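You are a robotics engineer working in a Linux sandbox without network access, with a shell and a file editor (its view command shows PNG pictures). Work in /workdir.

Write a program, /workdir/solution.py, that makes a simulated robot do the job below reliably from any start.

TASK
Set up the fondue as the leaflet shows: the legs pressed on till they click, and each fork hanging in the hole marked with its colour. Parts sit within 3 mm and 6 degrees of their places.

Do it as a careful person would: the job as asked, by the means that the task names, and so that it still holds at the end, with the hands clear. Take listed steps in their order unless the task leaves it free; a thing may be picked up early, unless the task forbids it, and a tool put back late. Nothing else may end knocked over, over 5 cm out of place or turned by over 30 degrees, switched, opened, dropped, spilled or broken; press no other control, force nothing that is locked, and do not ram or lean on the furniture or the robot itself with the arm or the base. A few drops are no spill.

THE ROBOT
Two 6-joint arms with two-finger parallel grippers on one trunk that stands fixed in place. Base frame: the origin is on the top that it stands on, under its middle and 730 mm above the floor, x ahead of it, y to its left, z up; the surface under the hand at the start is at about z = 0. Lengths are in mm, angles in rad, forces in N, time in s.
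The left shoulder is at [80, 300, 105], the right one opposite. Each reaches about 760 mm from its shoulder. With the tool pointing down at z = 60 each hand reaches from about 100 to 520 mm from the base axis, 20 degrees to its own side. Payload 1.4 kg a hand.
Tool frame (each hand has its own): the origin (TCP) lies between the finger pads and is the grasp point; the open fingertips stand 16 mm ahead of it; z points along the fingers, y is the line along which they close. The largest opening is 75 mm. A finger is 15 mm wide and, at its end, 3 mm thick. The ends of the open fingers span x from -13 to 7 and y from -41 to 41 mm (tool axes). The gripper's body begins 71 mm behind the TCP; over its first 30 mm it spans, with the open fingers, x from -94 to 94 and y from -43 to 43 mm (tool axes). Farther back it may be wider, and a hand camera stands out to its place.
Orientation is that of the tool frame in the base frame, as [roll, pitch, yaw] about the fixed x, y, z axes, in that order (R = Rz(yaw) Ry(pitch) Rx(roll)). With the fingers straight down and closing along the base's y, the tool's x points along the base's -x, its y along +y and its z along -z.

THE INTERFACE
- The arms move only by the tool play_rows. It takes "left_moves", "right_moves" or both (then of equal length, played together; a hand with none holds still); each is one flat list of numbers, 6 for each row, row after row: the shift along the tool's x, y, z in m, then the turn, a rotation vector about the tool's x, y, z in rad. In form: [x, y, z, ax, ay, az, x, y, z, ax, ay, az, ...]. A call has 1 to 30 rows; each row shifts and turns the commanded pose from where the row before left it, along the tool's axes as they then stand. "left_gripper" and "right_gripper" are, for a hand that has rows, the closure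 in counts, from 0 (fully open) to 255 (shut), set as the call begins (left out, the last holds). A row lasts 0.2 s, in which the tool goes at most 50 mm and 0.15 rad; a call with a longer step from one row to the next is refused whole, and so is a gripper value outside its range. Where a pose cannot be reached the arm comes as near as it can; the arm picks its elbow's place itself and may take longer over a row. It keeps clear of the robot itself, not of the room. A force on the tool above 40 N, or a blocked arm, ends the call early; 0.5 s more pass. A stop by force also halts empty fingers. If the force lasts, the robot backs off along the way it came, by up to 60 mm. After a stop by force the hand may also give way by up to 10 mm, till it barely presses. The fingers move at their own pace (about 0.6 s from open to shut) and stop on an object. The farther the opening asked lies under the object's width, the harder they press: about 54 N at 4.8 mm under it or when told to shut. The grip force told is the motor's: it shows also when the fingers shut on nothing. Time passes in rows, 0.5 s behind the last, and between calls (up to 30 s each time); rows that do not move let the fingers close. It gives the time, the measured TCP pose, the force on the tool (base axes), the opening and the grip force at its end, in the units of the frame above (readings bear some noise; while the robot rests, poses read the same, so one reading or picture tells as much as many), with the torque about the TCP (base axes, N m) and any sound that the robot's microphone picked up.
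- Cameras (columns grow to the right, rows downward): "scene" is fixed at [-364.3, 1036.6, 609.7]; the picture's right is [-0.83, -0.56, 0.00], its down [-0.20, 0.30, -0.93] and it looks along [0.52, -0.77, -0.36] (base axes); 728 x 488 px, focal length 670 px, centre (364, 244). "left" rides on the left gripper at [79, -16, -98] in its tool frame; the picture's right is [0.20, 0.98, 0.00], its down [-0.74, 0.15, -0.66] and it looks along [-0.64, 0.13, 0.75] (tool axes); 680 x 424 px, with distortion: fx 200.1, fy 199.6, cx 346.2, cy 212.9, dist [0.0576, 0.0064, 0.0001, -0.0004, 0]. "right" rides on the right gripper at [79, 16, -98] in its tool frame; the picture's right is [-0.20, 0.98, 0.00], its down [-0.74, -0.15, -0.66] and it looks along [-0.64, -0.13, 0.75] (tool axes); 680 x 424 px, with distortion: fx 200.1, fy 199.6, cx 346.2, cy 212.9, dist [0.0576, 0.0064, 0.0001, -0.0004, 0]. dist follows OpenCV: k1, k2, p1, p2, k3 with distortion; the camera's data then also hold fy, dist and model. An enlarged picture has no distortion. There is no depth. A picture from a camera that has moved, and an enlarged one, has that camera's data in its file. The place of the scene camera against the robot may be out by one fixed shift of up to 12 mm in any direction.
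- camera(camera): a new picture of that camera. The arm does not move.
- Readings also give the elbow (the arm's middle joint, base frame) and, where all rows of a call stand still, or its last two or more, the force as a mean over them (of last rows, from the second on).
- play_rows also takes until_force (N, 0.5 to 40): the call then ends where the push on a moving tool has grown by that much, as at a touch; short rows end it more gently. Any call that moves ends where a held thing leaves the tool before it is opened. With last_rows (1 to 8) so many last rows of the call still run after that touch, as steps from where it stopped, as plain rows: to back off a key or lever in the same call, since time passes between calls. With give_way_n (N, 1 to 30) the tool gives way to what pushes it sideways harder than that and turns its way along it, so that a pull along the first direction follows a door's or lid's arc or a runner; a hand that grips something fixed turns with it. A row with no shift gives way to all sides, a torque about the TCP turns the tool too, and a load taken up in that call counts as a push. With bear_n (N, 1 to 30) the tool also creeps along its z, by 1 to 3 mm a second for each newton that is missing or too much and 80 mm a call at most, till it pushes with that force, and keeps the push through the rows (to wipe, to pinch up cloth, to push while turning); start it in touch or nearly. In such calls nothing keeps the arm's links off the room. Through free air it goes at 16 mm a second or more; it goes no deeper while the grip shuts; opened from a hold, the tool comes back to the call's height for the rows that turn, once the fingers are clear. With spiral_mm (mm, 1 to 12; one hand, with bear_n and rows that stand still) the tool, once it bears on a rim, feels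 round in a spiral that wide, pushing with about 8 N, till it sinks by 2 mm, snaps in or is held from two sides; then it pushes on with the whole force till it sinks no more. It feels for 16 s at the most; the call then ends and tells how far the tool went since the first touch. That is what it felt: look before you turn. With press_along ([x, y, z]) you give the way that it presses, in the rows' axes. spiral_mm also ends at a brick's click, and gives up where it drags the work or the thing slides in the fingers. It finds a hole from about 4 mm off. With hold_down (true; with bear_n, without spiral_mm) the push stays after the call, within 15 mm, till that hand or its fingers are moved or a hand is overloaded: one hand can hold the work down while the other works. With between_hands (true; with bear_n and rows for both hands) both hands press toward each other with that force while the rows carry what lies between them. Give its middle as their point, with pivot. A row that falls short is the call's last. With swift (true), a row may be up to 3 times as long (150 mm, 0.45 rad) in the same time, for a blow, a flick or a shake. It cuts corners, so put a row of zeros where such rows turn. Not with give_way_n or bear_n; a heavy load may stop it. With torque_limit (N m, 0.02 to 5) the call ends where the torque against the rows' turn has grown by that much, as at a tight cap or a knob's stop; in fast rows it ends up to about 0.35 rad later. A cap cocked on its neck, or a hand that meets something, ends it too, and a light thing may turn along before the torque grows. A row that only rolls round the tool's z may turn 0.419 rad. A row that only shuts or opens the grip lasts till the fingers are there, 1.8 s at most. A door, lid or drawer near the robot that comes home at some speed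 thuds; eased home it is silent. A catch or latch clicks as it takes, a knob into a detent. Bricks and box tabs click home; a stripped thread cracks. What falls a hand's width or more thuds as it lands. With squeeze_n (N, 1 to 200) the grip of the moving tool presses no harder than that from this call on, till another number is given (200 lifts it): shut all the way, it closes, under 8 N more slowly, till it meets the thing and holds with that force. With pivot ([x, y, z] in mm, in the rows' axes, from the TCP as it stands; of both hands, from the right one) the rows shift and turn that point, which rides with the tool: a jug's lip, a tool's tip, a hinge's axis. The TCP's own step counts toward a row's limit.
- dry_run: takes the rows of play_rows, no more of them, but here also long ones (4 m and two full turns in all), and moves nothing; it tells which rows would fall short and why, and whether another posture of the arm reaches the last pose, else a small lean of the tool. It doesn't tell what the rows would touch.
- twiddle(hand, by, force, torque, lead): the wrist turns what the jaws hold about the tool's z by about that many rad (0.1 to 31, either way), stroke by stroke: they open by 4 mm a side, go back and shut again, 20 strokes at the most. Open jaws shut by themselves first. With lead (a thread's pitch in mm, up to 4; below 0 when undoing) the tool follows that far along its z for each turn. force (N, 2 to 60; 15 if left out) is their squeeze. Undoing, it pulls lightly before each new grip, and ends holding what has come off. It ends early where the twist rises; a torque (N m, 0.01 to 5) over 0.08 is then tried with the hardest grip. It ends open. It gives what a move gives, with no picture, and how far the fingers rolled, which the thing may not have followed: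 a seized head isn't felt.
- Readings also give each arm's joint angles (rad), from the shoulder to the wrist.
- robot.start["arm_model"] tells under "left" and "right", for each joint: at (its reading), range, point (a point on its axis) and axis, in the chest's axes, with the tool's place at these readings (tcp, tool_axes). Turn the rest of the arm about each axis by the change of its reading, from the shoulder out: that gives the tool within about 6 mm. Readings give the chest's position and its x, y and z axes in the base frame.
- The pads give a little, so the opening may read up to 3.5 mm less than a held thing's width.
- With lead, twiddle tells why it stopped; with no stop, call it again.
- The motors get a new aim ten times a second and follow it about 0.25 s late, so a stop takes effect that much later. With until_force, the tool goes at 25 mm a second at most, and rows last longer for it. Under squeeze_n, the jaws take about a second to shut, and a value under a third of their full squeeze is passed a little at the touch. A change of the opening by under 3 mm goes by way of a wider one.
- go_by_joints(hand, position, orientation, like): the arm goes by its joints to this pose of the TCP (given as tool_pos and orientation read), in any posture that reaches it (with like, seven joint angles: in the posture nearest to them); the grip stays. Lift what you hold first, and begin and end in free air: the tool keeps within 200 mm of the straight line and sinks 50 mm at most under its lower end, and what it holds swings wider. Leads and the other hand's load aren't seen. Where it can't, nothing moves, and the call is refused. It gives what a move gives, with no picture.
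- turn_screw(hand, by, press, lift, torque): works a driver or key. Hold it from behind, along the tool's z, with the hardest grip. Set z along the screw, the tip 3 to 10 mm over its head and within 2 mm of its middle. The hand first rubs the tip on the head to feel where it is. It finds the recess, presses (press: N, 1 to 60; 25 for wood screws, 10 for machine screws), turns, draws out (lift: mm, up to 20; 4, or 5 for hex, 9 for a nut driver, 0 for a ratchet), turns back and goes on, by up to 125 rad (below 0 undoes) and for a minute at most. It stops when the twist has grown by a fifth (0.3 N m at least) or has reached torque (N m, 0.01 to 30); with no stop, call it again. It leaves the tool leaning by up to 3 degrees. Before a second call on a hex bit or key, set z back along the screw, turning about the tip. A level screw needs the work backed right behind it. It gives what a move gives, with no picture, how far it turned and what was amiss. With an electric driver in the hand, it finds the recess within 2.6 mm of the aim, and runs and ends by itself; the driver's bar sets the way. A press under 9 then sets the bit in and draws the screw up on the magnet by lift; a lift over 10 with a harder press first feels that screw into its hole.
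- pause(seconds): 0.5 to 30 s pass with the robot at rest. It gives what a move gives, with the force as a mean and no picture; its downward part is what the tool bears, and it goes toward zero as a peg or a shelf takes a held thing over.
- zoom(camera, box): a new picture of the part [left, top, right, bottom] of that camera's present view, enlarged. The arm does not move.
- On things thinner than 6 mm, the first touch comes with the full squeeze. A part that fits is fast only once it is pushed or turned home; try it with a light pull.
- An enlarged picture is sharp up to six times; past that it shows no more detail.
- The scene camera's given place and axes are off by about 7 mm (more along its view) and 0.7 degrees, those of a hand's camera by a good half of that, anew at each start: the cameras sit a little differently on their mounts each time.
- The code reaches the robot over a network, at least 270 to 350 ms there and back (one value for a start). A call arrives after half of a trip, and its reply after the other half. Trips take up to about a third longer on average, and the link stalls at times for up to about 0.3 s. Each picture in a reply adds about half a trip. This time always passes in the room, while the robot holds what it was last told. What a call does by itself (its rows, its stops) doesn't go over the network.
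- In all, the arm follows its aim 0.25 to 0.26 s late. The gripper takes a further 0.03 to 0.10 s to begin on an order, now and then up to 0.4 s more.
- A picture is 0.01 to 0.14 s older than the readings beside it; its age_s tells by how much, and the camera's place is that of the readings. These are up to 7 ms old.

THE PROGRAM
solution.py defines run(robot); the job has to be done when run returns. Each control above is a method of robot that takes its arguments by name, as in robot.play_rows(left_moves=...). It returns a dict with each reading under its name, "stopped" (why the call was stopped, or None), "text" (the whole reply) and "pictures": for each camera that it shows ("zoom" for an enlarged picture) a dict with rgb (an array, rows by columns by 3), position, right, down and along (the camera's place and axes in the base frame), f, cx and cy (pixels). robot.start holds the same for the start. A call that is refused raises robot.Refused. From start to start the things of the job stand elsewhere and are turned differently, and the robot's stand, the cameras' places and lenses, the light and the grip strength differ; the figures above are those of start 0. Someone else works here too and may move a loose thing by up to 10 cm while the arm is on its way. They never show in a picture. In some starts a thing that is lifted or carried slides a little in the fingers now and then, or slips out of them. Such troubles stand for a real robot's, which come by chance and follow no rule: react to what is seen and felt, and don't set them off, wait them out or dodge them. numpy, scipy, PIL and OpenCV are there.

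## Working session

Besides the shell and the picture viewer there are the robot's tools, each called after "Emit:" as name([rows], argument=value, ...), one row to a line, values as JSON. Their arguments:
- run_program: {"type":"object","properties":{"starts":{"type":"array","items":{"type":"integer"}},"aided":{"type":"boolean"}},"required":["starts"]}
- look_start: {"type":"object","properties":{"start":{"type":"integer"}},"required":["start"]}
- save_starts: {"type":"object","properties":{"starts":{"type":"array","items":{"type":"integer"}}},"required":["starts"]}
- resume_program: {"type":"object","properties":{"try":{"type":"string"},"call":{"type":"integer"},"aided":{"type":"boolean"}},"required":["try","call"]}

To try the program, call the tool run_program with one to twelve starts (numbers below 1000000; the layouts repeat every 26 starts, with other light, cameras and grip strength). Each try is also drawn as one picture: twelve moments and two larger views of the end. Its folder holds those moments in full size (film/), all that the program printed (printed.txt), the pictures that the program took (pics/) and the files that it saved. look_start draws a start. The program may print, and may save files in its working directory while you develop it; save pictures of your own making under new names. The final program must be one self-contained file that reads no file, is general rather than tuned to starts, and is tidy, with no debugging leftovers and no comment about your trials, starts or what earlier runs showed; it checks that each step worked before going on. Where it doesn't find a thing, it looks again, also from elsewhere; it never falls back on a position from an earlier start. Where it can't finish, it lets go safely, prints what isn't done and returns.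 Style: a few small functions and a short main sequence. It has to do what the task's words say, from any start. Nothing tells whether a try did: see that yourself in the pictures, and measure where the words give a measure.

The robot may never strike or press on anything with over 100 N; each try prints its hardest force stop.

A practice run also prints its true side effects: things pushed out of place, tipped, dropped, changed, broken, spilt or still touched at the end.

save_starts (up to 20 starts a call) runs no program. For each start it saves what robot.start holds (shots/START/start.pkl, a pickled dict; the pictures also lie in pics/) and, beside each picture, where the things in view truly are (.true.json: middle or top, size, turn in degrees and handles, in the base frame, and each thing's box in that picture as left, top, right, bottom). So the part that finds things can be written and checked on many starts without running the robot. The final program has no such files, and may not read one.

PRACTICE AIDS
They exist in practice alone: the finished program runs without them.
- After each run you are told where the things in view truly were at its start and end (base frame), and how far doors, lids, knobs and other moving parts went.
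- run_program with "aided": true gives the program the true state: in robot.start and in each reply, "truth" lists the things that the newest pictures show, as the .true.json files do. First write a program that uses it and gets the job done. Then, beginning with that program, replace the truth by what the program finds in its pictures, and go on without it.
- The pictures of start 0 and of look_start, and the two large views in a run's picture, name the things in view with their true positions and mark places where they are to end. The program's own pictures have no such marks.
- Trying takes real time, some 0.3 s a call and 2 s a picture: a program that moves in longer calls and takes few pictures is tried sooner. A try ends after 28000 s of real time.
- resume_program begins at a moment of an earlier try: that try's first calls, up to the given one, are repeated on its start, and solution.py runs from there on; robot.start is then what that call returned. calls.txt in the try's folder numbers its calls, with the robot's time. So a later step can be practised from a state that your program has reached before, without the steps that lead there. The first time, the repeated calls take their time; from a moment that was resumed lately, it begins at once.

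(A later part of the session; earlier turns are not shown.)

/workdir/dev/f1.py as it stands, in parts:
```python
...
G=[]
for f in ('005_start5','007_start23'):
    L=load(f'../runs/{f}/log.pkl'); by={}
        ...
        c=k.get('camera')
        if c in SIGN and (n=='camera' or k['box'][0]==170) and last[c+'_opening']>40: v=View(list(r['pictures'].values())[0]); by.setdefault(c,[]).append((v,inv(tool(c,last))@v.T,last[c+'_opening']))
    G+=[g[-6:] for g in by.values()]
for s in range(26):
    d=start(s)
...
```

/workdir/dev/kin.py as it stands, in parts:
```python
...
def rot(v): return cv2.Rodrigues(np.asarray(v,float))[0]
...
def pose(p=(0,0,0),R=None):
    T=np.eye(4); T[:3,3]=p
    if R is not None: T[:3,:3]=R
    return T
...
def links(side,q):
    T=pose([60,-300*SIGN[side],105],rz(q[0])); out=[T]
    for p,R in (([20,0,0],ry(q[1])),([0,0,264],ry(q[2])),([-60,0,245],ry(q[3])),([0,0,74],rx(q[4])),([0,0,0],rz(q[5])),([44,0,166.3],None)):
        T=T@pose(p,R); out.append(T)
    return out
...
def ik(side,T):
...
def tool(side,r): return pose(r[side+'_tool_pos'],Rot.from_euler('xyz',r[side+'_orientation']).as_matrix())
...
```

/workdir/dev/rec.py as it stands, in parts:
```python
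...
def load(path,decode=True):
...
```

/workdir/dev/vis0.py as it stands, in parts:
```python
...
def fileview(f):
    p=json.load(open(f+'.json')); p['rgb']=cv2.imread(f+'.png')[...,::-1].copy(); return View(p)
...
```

Emit:
run_program(starts=[11], aided=true)

```text
start 11: the program ran to its end; ended at 421 s after 178 calls; force stops 0; side effects: none; picture: runs/008_start11/film.png
truly, at the start (base frame, mm): fondue board middle [244.0, 114.0, 14.0], turned -92.0 degrees; burner cup middle [101.0, -69.0, 10.0], turned -167.0 degrees; tea light middle [255.0, -304.0, 8.0], turned 104.0 degrees; pot ring middle [295.0, 339.0, 18.0], turned -96.0 degrees; fondue pot middle [369.0, -165.0, 35.0], turned 0.0 degrees; fondue fork middle [297.0, -46.0, 89.0], turned -91.0 degrees; fondue fork middle [209.0, -45.0, 89.0], turned -91.0 degrees; fondue fork middle [341.0, -47.0, 89.0], turned -91.0 degrees; fondue fork middle [253.0, -46.0, 89.0], turned -91.0 degrees; fondue leg middle [248.0, 506.0, 53.0], turned -97.0 degrees; fondue leg middle [293.0, 501.0, 53.0], turned -97.0 degrees; fondue leg middle [339.0, 495.0, 53.0], turned -97.0 degrees; fondue leg middle [385.0, 490.0, 53.0], turned -97.0 degrees; light bulb middle [245.0, 605.0, 43.0], turned -90.0 degrees; bulb block middle [245.0, 605.0, 11.0], turned -90.0 degrees; locking plate middle [235.0, 725.0, 9.0], turned -90.0 degrees
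truly, at the end (base frame, mm): fondue board middle [244.0, 114.0, 14.0], turned -92.0 degrees; burner cup middle [101.0, -69.0, 10.0], turned -167.0 degrees; tea light middle [255.0, -304.0, 8.0], turned 104.0 degrees; pot ring middle [295.0, 339.0, 18.0], turned -96.0 degrees; fondue pot middle [369.0, -165.0, 35.0], turned 0.0 degrees; fondue fork middle [297.0, -46.0, 89.0], turned -91.0 degrees; fondue fork middle [209.0, -45.0, 89.0], turned -91.0 degrees; fondue fork middle [341.0, -47.0, 89.0], turned -91.0 degrees; fondue fork middle [253.0, -46.0, 89.0], turned -91.0 degrees; fondue leg middle [248.0, 506.0, 53.0], turned -97.0 degrees; fondue leg middle [293.0, 501.0, 53.0], turned -97.0 degrees; fondue leg middle [339.0, 495.0, 53.0], turned -97.0 degrees; fondue leg middle [385.0, 490.0, 53.0], turned -97.0 degrees; light bulb middle [245.0, 605.0, 43.0], turned -90.0 degrees; sample sign middle [390.0, -495.0, 20.0], turned -90.0 degrees; bulb block middle [245.0, 605.0, 11.0], turned -90.0 degrees
1.0, 8.7]
{'stopped': None, 't': 415.4, "right joints allow a turn about the tool's z of": [2.094, -2.094], 'the right tool went since the first touch': [0.1, 0.3, 0.0], 'truth': [{'name': 'fondue board', 'centre': [244.0, 114.0, 14.0], 'size': [200.0, 200.0, 28.0], 'yaw': -92.0, 'tilt': 0, 'foot_top_z': [0.0, 28.0]}, {'name': 'burner cup', 'centre': [101.0, -69.0, 10.0], 'size': [48.0, 48.0, 19.0], 'yaw': -167.0, 'tilt': 0, 'foot_top_z': [0.0, 19.0]}, {'name': 'tea light', 'centre': [255.0, -304.0, 8.0], 'size': [38.0, 38.0, 16.0], 'yaw': 104.0, 'tilt': 0, 'foot_top_z': [0.0, 17.0]}, {'name': 'pot ring', 'centre': [295.0, 339.0, 18.0], 'size': [192.0, 192.0, 7.0], 'yaw': -96.0, 'tilt': 0, 'foot_top_z': [14.0, 21.0]}, {'name': 'fondue pot', 'centre': [369.0,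 -165.0, 35.0], 'size': [199.0, 117.0, 70.0], 'yaw': 0.0, 'tilt': 0, 'foot_top_z': [0.0, 70.0]}, {'name': 'fondue fork', 'centre': [297.0, -46.0, 89.0], 'size': [14.0, 14.0, 147.0], 'yaw': -91.0, 'tilt': 0, 'foot_top_z': [15.0, 162.0]}, {'name': 'fondue fork', 'centre': [209.0, -45.0, 89.0], 'size': [14.0, 14.0, 147.0], 'yaw': -91.0, 'tilt': 0, 'foot_top_z': [15.0, 162.0]}, {'name': 'fondue fork', 'centre': [341.0, -47.0, 89.0], 'size': [14.0, 14.0, 147.0], 'yaw': -91.0, 'tilt': 0, 'foot_top_z': [15.0, 162.0]}, {'name': 'fondue fork', 'centre': [253.0, -46.0, 89.0], 'size': [14.0, 14.0, 147.0], 'yaw': -91.0, 'tilt': 0, 'foot_top_z': [15.0, 162.0]}, {'name': 'fondue leg', 'centre': [248.0, 506.0, 53.0], 'size': [15.0, 15.0, 81.0], 'yaw': -97.0, 'tilt': 0, 'foot_top_z': [12.0, 93.0]}, {'name': 'fondue leg', 'centre': [293.0, 501.0, 53.0], 'size': [15.0, 15.0, 81.0], 'yaw': -97.0, 'tilt': 0, 'foot_top_z': [12.0, 93.0]}, {'name': 'fondue leg', 'centre': [339.0, 495.0, 53.0], 'size': [15.0, 15.0, 81.0], 'yaw': -97.0, 'tilt': 0, 'foot_top_z': [12.0, 93.0]}, {'name': 'fondue leg', 'centre': [385.0, 490.0, 53.0], 'size': [15.0, 15.0, 81.0], 'yaw': -97.0, 'tilt': 0, 'foot_top_z': [12.0, 93.0]}, {'name': 'light bulb', 'centre': [245.0, 605.0, 43.0], 'size': [45.0, 44.0, 74.0], 'yaw': -90.0, 'tilt': 0, 'foot_top_z': [6.0, 80.0]}, {'name': 'sample sign', 'centre': [390.0, -495.0, 20.0], 'size': [120.0, 40.0, 40.0], 'yaw': -90.0, 'tilt': 0, 'foot_top_z': [0.0, 40.0]}, {'name': 'bulb block', 'centre': [245.0, 605.0, 11.0], 'size': [60.0, 60.0, 22.0], 'yaw': -90.0, 'tilt': 0, 'foot_top_z': [0.0, 22.0]}], 'pictures': {}}
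after spiral e [  0.6   2.3 -36.6] z 28.4 [   7.   47.   94. -135.    2.    5.] [-1.4, -0.1, -1.8]
```

```bash
cd /workdir; cut -c1-150 runs/008_start11/printed.txt | sed 's/  */ /g'
```

```text
arr e [ 0.3 1.1 -0.9] z 139.1 [ 3. 7. -6. 7. -2. -9.] [5.2, -0.5, 2.7]
still e [ 0.1 0.7 -1. ] z 139.0 [ 2. 8. -7. 8. -2. -10.] [4.5, -0.7, 1.9]
still e [-0. 0.6 -1. ] z 139.0 [ 2. 8. -6. 8. -2. -10.] [4.2, -0.6, 1.9]
still e [-0.1 0.6 -1.1] z 138.9 [ 2. 7. -5. 7. -2. -10.] [3.3, -0.9, 1.9]
pause e [-0.3 0.6 -1.3] z 138.7 [ 2. 7. -5. 8. -2. -8.] [4.1, -1.2, 2.3]
pause e [-0.5 0.5 -1.3] z 138.7 [ 1. 7. -4. 7. -2. -9.] [3.1, -1.2, 1.4]
d1 mean [-0.4 0.2 -1.2 0.3 2.6 0.9 0.9 -0.7 -2.4] std [0.5 0.4 0.4 1.2 1.8 2.3 2. 1.5 1.9]
d2 mean [-0.4 0.6 -0.2 1.9 0.8 -0.5 2.7 0.9 -0.1] std [0.6 0.4 0.8 1.1 2. 2.5 2.7 0.9 1.6]
d3 mean [-0.8 0.7 -0.6 1.8 1. 0.3 3.7 1.2 0.4] std [0.9 0.5 0.8 1. 1.8 4.6 3. 0.7 0.8]
d4 mean [ 0. 1.5 -0. 5.6 2.7 -3.7 5.6 3.8 3.2] std [0.9 0.6 0.8 2.1 2.2 3.5 2.6 1.3 2.5]
d5 mean [ 0.1 2.2 -0.4 7.3 0.9 -0. 2. 3.9 5.8] std [0.6 0.6 0.7 1.5 2.5 2.9 1.5 1.3 2.2]
ff mean [ 1. 1.9 0.5 7.1 4.4 -7.6 6.3 4.6 7. ] std [0.5 0.4 1.1 2.5 4.7 3.7 3.3 3.4 3.1]
ff2 mean [ 0.7 1.1 0.4 5.2 3.8 -6.3 5.3 5.1 5.1] std [0.8 0.5 1. 0.9 4.4 4. 1.3 1.6 1.5]
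hover e [0.4 2.6 2. ] z 47.0 [ 9. 0. -9. 13. 5. 11.] [1.6, -0.9, 1.1]
down e [2.7 2.1 4.9] z 44.9 [ 8. -5. -13. 10. 3. 9.] [0.4, -1.8, 1.8]
down e [2.8 1.6 6.4] z 42.4 [ 7. -9. -14. 12. 4. 8.] [-1.1, -0.6, 1.7]
down e [2.8 1.4 5.8] z 37.8 [ 7. -6. -15. 13. 4. 8.] [-0.4, 0.4, 1.8]
down e [2.1 1.2 5.6] z 33.6 [ 6. -10. -9. 9. 4. 9.] [0.4, 1.4, 2.1]
down e [2.3 1.1 6.1] z 30.1 [ 6. -11. -11. 11. 4. 8.] [0.4, -0.4, 2.3]
down e [2.2 1.4 5.8] z 25.8 [ 6. -11. -9. 9. 5. 9.] [0.7, 0.5, 1.9]
down e [3.2 1.1 5.6] z 21.6 [ 6. -6. -15. 12. 4. 9.] [0.5, 0.3, 1.8]
down e [3.3 0.9 7.6] z 19.6 [ 6. -9. -20. 20. 4. 9.] [0.5, 0.4, 4.5]
down e [ 3.2 0.8 11.2] z 19.2 [ 5. -15. -28. 34. 4. 8.] [1.8, -0.6, 8.9]
down e [ 3.2 1.1 15. ] z 19.0 [ 6. -24. -34. 46. 4. 7.] [1.7, -0.4, 10.6]
hold e [ 3.2 1.1 15. ] z 19.0 [ 6. -25. -31. 44. 3. 7.] [1.6, -0.5, 10.3]
hold e [ 3.2 1.1 15. ] z 19.0 [ 6. -25. -31. 44. 3. 7.] [1.3, -0.6, 9.6]
after plain e [-1.1 1.9 -1.6] z 43.4 [ 7. 6. -2. 8. 9. 10.] [0.2, 0.1, -1.6]
STOP stopped in row 12 (right hand): the force on the tool changed by as much as was asked; the commanded pose now lies on the row's line, as far alon
until e [ 2.7 0.4 20.1] z 20.1 [ 5. -33. -45. 68. 8. 10.] [1.2, -0.7, 0.9]
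['stopped', 'text', 't', "right joints allow a turn about the tool's z of", 'chest position', 'chest axes', 'stopped in row 12 (right hand)', 'truth',
after until e [-0.6 1.9 18. ] z 63.0 [ 7. -16. -57. 81. 6. 8.] [-3.1, -0.7, -0.7]
bear e [ 4.4 -1. -16.8] z 18.2 [ 1. 21. 51. -97. 2. 4.] [-3.7, 2.7, 15.4]
{'stopped': None, 't': 390.0, "right joints allow a turn about the tool's z of": [2.094, -2.094], 'truth': [{'name': 'fondue board', 'centre': [244.0,
after bear e [ 1.4 -0.7 -41.1] z 23.9 [ -1. 51. 110. -165. -0. -2.] [-0.8, 0.3, -0.4]
spiral e [ 1.8 -1.1 -16.3] z 18.7 [ 5. 15. 55. -90. 17. 6.] [-5.4, 1.0, 8.7]
{'stopped': None, 't': 415.4, "right joints allow a turn about the tool's z of": [2.094, -2.094], 'the right tool went since the first touch': [0.1, 0
after spiral e [ 0.6 2.3 -36.6] z 28.4 [ 7. 47. 94. -135. 2. 5.] [-1.4, -0.1, -1.8]
```

```bash
cd /workdir/dev; grep STOP ../runs/008_start11/printed.txt; cat > k1.py <<'E'
from vis0 import *; from rec import load
np.set_printoptions(precision=2,suppress=True,linewidth=200)
def jac(side,q):
    Ls=links(side,q); ax=[2,1,1,1,0,2]; p=Ls[-1][:3,3]
    return np.array([np.r_[np.cross(Ls[j][:3,ax[j]],p-Ls[j][:3,3])/1000,Ls[j][:3,ax[j]]] for j in range(6)]).T
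for f,side,N in (('005_start5','left',999),('005_start5','right',999),('007_start23','left',999),('008_start11','right',160)):
    L=load(f'../runs/{f}/log.pkl',False); cmd=tool(side,L[0][2]); E=[];Tq=[];nr=[]
    for n,k,r in L[1:N]:
        if side+'_moves' not in k: continue
        rows=np.reshape(k[side+'_moves'],(-1,6))
        for row in rows: cmd=cmd@pose(row[:3]*1000,rot(row[3:]))
        q=ik(side,tool(side,r)); E.append(ik(side,cmd)-q); Tq.append(-jac(side,q).T@np.r_[r[side+'_ft_force'],r[side+'_moment']]); nr.append(len(rows))
    E=np.array(E);Tq=np.array(Tq); dE=np.diff(E,axis=0); dT=np.diff(Tq,axis=0); K=(dE*dT).sum(0)/(dE*dE).sum(0)
    print(f,side,'K',K,'res',(dT-dE*K).std(0)/1.4,'max tq',np.percentile(Tq,[5,95],axis=0).round(2).tolist())
    D=(E-Tq/[80,80,80,10,10,10])*1e3
    for i in range(0,len(D),16): print('   ',i,sum(nr[:i+16]),D[i:i+16].mean(0).round(1))
E
python3 k1.py
```

```text
STOP stopped in row 12 (right hand): the force on the tool changed by as much as was asked; the commanded pose now lies on the row's line, as far along as the tool got
005_start5 left K [ 37.52 -53.3  108.39   0.41  -6.29   4.95] res [0.22 0.26 0.38 0.53 0.11 0.06] max tq [[-0.54, -0.75, -1.62, -1.19, -0.26, -0.11], [0.48, 0.54, 1.45, 0.96, 0.21, 0.16]]
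    0 172 [-0.6  3.9  0.2 11.6  4.  -3.8]
    16 202 [-0.5  5.9  3.3 33.7  1.9 -0.8]
    32 218 [-0.6  2.7 -3.1  2.9  4.8 -0.9]
    48 269 [ -1.2   1.   -4.1 -17.6   3.1  -2.4]
005_start5 right K [ 56.86 -32.39 116.56   7.01  -6.33   8.67] res [0.23 0.33 0.46 0.57 0.1  0.08] max tq [[-0.38, -0.92, -1.87, -1.25, -0.18, -0.11], [0.65, 0.67, 1.53, 0.85, 0.18, 0.12]]
    0 185 [-0.5  2.9  1.7 15.7  3.6  1.4]
    16 213 [-0.3  6.6  4.1 32.7 -8.8 -4.3]
    32 229 [-0.9  6.9  0.5 21.  -0.  -4.1]
    48 281 [-0.5  4.3  3.  18.6 -2.2 -3.2]
007_start23 left K [ 26.22 -36.71  81.61 -29.73  -6.15  12.3 ] res [0.36 0.37 0.92 0.93 0.14 0.12] max tq [[-0.7, -0.99, -2.0, -1.52, -0.24, -0.34], [0.67, 0.52, 1.49, 1.09, 0.23, 0.2]]
    0 232 [ 3.7  3.   2.7 16.7 -1.1 10.1]
    16 415 [-2.  -1.7  3.6 -9.1  1.   3.2]
    32 497 [ -1.5  -1.3   0.6 -17.1  -2.1  -0.6]
    48 509 [-3.1  6.2  4.4 25.5 -3.7 -0.2]
008_start11 right K [ 34.94 -30.31 127.52 -61.91 -11.26   8.68] res [0.23 0.39 0.75 0.77 0.11 0.05] max tq [[-0.48, -0.91, -2.37, -1.61, -0.18, -0.1], [0.37, 0.65, 1.94, 1.39, 0.21, 0.09]]
    0 107 [  0.7  -4.8  -2.6 -29.   -0.9   4.5]
    16 263 [-2.   1.4  7.1 29.1  0.1 -2.5]
    32 463 [ -1.   -0.7  -1.5 -18.   -5.2  -0.8]
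    48 695 [-2.8 -0.6  5.1  7.8 -7.  -0.9]
    64 863 [-7.7  1.2  5.3 13.3 -5.8 -7.2]
    80 940 [-6.  -2.6  5.3 -7.5 -5.6 -7.2]
    96 970 [ -6.7  -4.    9.9  -9.  -12.8  -6.9]
    112 988 [ -7.1  -4.8   6.9 -18.4 -11.1  -7.3]
    128 1022 [-6.7 -0.  12.9  8.1 -9.4 -5.9]
    144 1062 [ -6.6  -0.8   6.7 -25.2  -1.1  -9. ]
```

```bash
cd /workdir/dev; cat > k2.py <<'E'
exec(open('k1.py').read().split('for f,side')[0])
for f,side,N in (('005_start5','left',999),('005_start5','right',999),('007_start23','left',999),('008_start11','right',164)):
    L=load(f'../runs/{f}/log.pkl',False); cmd=tool(side,L[0][2]); A=[];W=[]
    for n,k,r in L[1:N]:
        if side+'_moves' not in k: continue
        for row in np.reshape(k[side+'_moves'],(-1,6)): cmd=cmd@pose(row[:3]*1000,rot(row[3:]))
        q=ik(side,tool(side,r)); A.append(-inv(jac(side,q).T)*(ik(side,cmd)-q)); W.append(np.r_[r[side+'_ft_force'],r[side+'_moment']])
    A=np.diff(A,axis=0); W=np.diff(W,axis=0)
    for sl in (slice(0,3),slice(3,6)):
        a=A[:,sl].reshape(-1,6); w=W[:,sl].ravel(); K=np.linalg.lstsq(a,w)[0]; print(f,side,K,w.std().round(2),(a@K-w).std().round(2))
E
python3 k2.py
```

```text
005_start5 left [17.21 54.58 38.17 11.44 28.43  2.64] 2.24 1.1
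005_start5 left [-7.49  1.74 -0.51  5.26  5.38  3.76] 0.05 0.04
005_start5 right [  6.95  36.59  42.83 -20.82  71.16  -2.03] 2.28 1.21
005_start5 right [-6.74 -1.24  0.72  3.82  7.27  3.3 ] 0.05 0.04
007_start23 left [ 0.56 56.64 17.52 -7.25 61.83 -4.7 ] 3.67 2.09
007_start23 left [-0.5   1.33 -0.69  2.21  4.32  2.47] 0.06 0.05
008_start11 right [24.05 48.62 42.07 -1.76 52.09 -0.89] 3.04 1.78
008_start11 right [-2.4   0.56  0.18  3.28  3.66  4.87] 0.05 0.04
```

```bash
cd /workdir/dev; cat > g10.py <<'E'
from vis0 import *; from mont import mont; from rec import load
v=fileview('../runs/004_start11/pics/001_zoom'); s=1202.4/665.5
src=np.float32([[(x-364)*s+136.3,(y-244)*s+441] for x,y in ((409,8),(620,72),(534,263),(358,179))])
a=cv2.warpPerspective(v.rgb[...,::-1].copy(),cv2.getPerspectiveTransform(src,np.float32([[0,0],[630,0],[630,445.5],[0,445.5]])),(630,446))
L=load('../runs/005_start5/log.pkl'); P=[p for n,k,r in L for p in r['pictures'].values()]
b=cv2.imread('../runs/004_start11/pics/004_zoom.png')[300:440,180:330]
t=P[9]['rgb'][...,::-1][20:466,150:600]
cv2.imwrite('v.png',np.hstack([a,cv2.resize(b,(478,446),interpolation=cv2.INTER_CUBIC),t]))
E
python3 g10.py
sed -i "s/for f in ('005_start5','007_start23')/for f in ('008_start11','005_start5','007_start23')/; s/k\['box'\]\[0\]==170) and last\[c+'_opening'\]>40/k['box'][0] in (170,230)) and last[c+'_opening']>10/; s/range(26)/range(0,26,2)/; s/; print(X\[3+10.*//" f1.py; python3 f1.py; python3 g10.py
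```

```text
[  1.09   3.45   4.95   7.79  14.58  20.35  -0.44 -12.46 -21.65 -31.38 -44.5  -80.     0.04  -0.56   4.85] 0.22358105618828697
[[ -1.98   4.72  10.41   0.01   0.01  -0.01]
 [  4.74  -0.54   6.26   0.01  -0.01   0.01]
 [ -6.17  -0.62 -12.01   0.01   0.03  -0.02]]
[ 0.14 -0.61  0.99  0.   -0.   -0.  ] [2.4  3.07 4.89 0.24 0.47 0.34] [[ -6.17  -2.48   2.98   4.74]
 [ -4.73  -3.62   4.72   6.05]
 [-12.01  -3.77   6.88  10.41]]
```

View /workdir/dev/v.png

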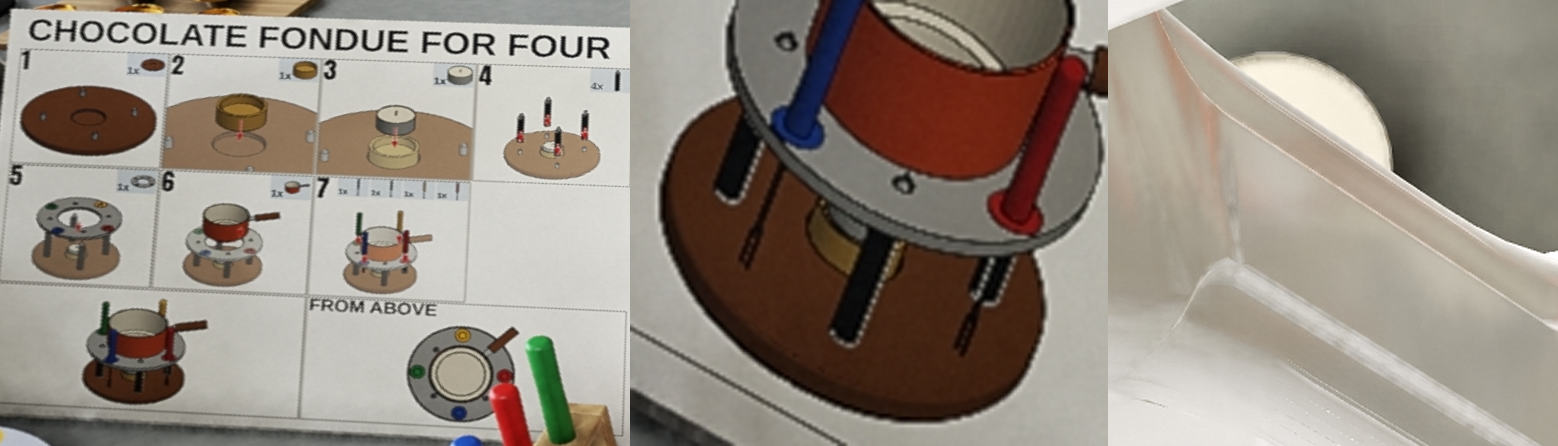

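```bash
cd /workdir; ls; ls dev runs; cat dev/kin.py; cat dev/mot.py; cat dev/rec.py; cat dev/common.py
```

```text
dev
pics
runs
shots
solution.py
start0
dev:
__pycache__
c1.py
common.py
d23.pkl
d5.pkl
f1.py
g1.py
g10.py
g2.py
g3.py
g4.py
g5.py
g6.py
g7.py
g8.py
g9.py
k1.py
k2.py
kin.py
layouts.txt
m0.png
m12.png
m18.png
m24.png
m6.png
mont.py
mot.py
rec.py
v.png
v1.png
vis0.py

runs:
002_start1
004_start11
005_start5
006_start25
007_start23
008_start11
import numpy as np, cv2
from scipy.spatial.transform import Rotation as Rot
SIGN={'left':-1.0,'right':1.0}
def rot(v): return cv2.Rodrigues(np.asarray(v,float))[0]
def rvec(R): return Rot.from_matrix(R).as_rotvec()
def pose(p=(0,0,0),R=None):
    T=np.eye(4); T[:3,3]=p
    if R is not None: T[:3,:3]=R
    return T
def rx(a): return rot([a,0,0])
def ry(a): return rot([0,a,0])
def rz(a): return rot([0,0,a])
inv=np.linalg.inv
def limits(side):
    lo=np.array([-2.583,-1.536,0.035,-1.536,-1.536,-2.059]); hi=np.array([3.019,2.059,3.054,1.536,1.536,2.059])
    if side=='left': lo[0],hi[0]=-hi[0],-lo[0]
    return lo,hi
def joints(side,r):
    q=r[side+'_joint angles']; s=SIGN[side]
    return np.array([s*q[0],q[1],q[3],q[4],s*(q[5]-np.pi/2),s*q[6]])
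def links(side,q):
    T=pose([60,-300*SIGN[side],105],rz(q[0])); out=[T]
    for p,R in (([20,0,0],ry(q[1])),([0,0,264],ry(q[2])),([-60,0,245],ry(q[3])),([0,0,74],rx(q[4])),([0,0,0],rz(q[5])),([44,0,166.3],None)):
        T=T@pose(p,R); out.append(T)
    return out
def fk(side,q): return links(side,q)[-1]
def ik(side,T):
    w=(T@[-44,0,-166.3,1])[:3]-[60,-300*SIGN[side],105]
    yaw=np.arctan2(w[1],w[0]); M=rz(-yaw)@T[:3,:3]
    a=np.arcsin(np.clip(-M[1,2],-1,1)); th=np.arctan2(M[0,2],M[2,2])%(2*np.pi); b=np.arctan2(M[1,0],M[1,1])
    r=np.hypot(w[0],w[1])-20-74*np.sin(th); z=w[2]-74*np.cos(th)
    L1,L2=264,np.hypot(60,245); c=(r*r+z*z-L1*L1-L2*L2)/(2*L1*L2)
    if abs(c)>1: return None
    e=np.arccos(c); q2=np.arctan2(r,z)-np.arctan2(L2*np.sin(e),L1+L2*c); q3=e+np.arctan2(60,245)
    return np.array([yaw,q2,q3,th-q2-q3,a,b])
def margin(side,q):
    if q is None: return -9
    lo,hi=limits(side); return min((q-lo).min(),(hi-q).min())
def tool(side,r): return pose(r[side+'_tool_pos'],Rot.from_euler('xyz',r[side+'_orientation']).as_matrix())
def campose(p): return pose(p['position'],Rot.from_matrix(np.array([p['right'],p['down'],p['along']]).T).as_matrix())
def hand(p,az=0,tilt=0,side_tilt=0): return pose(p,rz(az)@ry(np.pi-tilt)@rx(side_tilt))
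from kin import *
class A:
    def __init__(s,robot,side):
        s.robot=robot; s.side=side; s.r=robot.start; s.cmd=tool(side,s.r)
    def rows(s,path,still=0,**k):
        rows=[]
        for T in path:
            D=inv(s.cmd)@T; rows.append(list(D[:3,3]/1000)+list(rvec(D[:3,:3]))); s.cmd=T
        rows+=[[0]*6]*still
        for i in range(0,len(rows),30):
            s.r=s.robot.play_rows(**{s.side+'_moves':[float(x) for r in rows[i:i+30] for x in r]},**k)
            if s.r['stopped']: print('STOP',s.r['stopped'])
            for kk in s.r:
                if 'reach' in kk: print(kk,s.r[kk])
        return s.r
    def line(s,T,step=30,**k):
        D=inv(s.cmd)@T; v=rvec(D[:3,:3]); n=int(max(np.linalg.norm(D[:3,3])/step,np.linalg.norm(v)/.12))+1
        return s.rows([s.cmd@pose(D[:3,3]*t,rot(v*t)) for t in np.arange(1,n+1)/n],**k)
    def joint(s,q,**k):
        q0=ik(s.side,s.cmd); n=1
        while True:
            P=[fk(s.side,q0+(q-q0)*t) for t in np.arange(n+1)/n]
            if all(np.linalg.norm((inv(a)@b)[:3,3])<45 and np.linalg.norm(rvec((inv(a)@b)[:3,:3]))<.14 for a,b in zip(P,P[1:])): break
            n+=1
        return s.rows(P[1:],**k)
    def T(s): return tool(s.side,s.r)
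    def show(s,tag=''):
        T=s.T(); np.set_printoptions(precision=1,suppress=True,linewidth=200)
        print(tag,'t=%.1f'%s.r['t'],'p',T[:3,3],'e',T[:3,3]-s.cmd[:3,3],'dq(mrad)',(ik(s.side,T)-ik(s.side,s.cmd))*1000,'F',s.r[s.side+'_ft_force'],'open',s.r[s.side+'_opening'])
MOUNT={'left':pose([78.8,-16.3,-99],rot([-0.5997,-0.4877,1.3039])),'right':pose([78.8,16.3,-98],rot([-0.5152,-0.6324,1.6901]))}
def zoom_at(robot,side,Tc,X,half,cam=None):
    p=cam or robot.start['pictures'][side]; x=(inv(Tc)@np.r_[X,1])[:3]
    uv=cv2.projectPoints(x[None],np.zeros(3),np.zeros(3),np.array([[p['f'],0,p['cx']],[0,p.get('fy',p['f']),p['cy']],[0,0,1]]),np.array(p.get('dist',np.zeros(5)),float))[0].ravel()
    H,W=p['rgb'].shape[:2]; h=min(half*p['f']/x[2],H/2); w=h*W/H
    u=np.clip(uv[0],w,W-w); v=np.clip(uv[1],h,H-h)
    return robot.zoom(camera=side,box=[int(u-w),int(v-h),int(u+w),int(v+h)])
import pickle,cv2,numpy as np
class Rec:
    """Logs each call and reply for study afterwards."""
    def __init__(s,robot,path='log.pkl'):
        s._r=robot; s.Refused=robot.Refused; s.start=robot.start; s._f=open(path,'wb'); s._put('start',{},robot.start)
    def _put(s,n,k,r):
        r=dict(r); r['pictures']={c:dict(p,rgb=cv2.imencode('.png',p['rgb'])[1]) for c,p in r.get('pictures',{}).items()}
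        pickle.dump((n,k,r),s._f); s._f.flush()
    def __getattr__(s,n):
        def f(**k):
            r=getattr(s._r,n)(**k); s._put(n,k,r); return r
        return f
def load(path,decode=True):
    out=[]; f=open(path,'rb')
    while True:
        try: n,k,r=pickle.load(f)
        except EOFError: return out
        if decode:
            for p in r['pictures'].values(): p['rgb']=cv2.imdecode(p['rgb'],1)
        out.append((n,k,r))
import json,pickle,numpy as np,cv2
def truth(s):
    seen={}
    for c in ['scene','left','right']:
        for t in json.load(open(f'/workdir/shots/{s}/pics/000_{c}.true.json'))['things']:
            seen[(t['name'],tuple(t.get('centre',t.get('top',[0]))))]=t
    return list(seen.values())
def start(s): return pickle.load(open(f'/workdir/shots/{s}/start.pkl','rb'))
```

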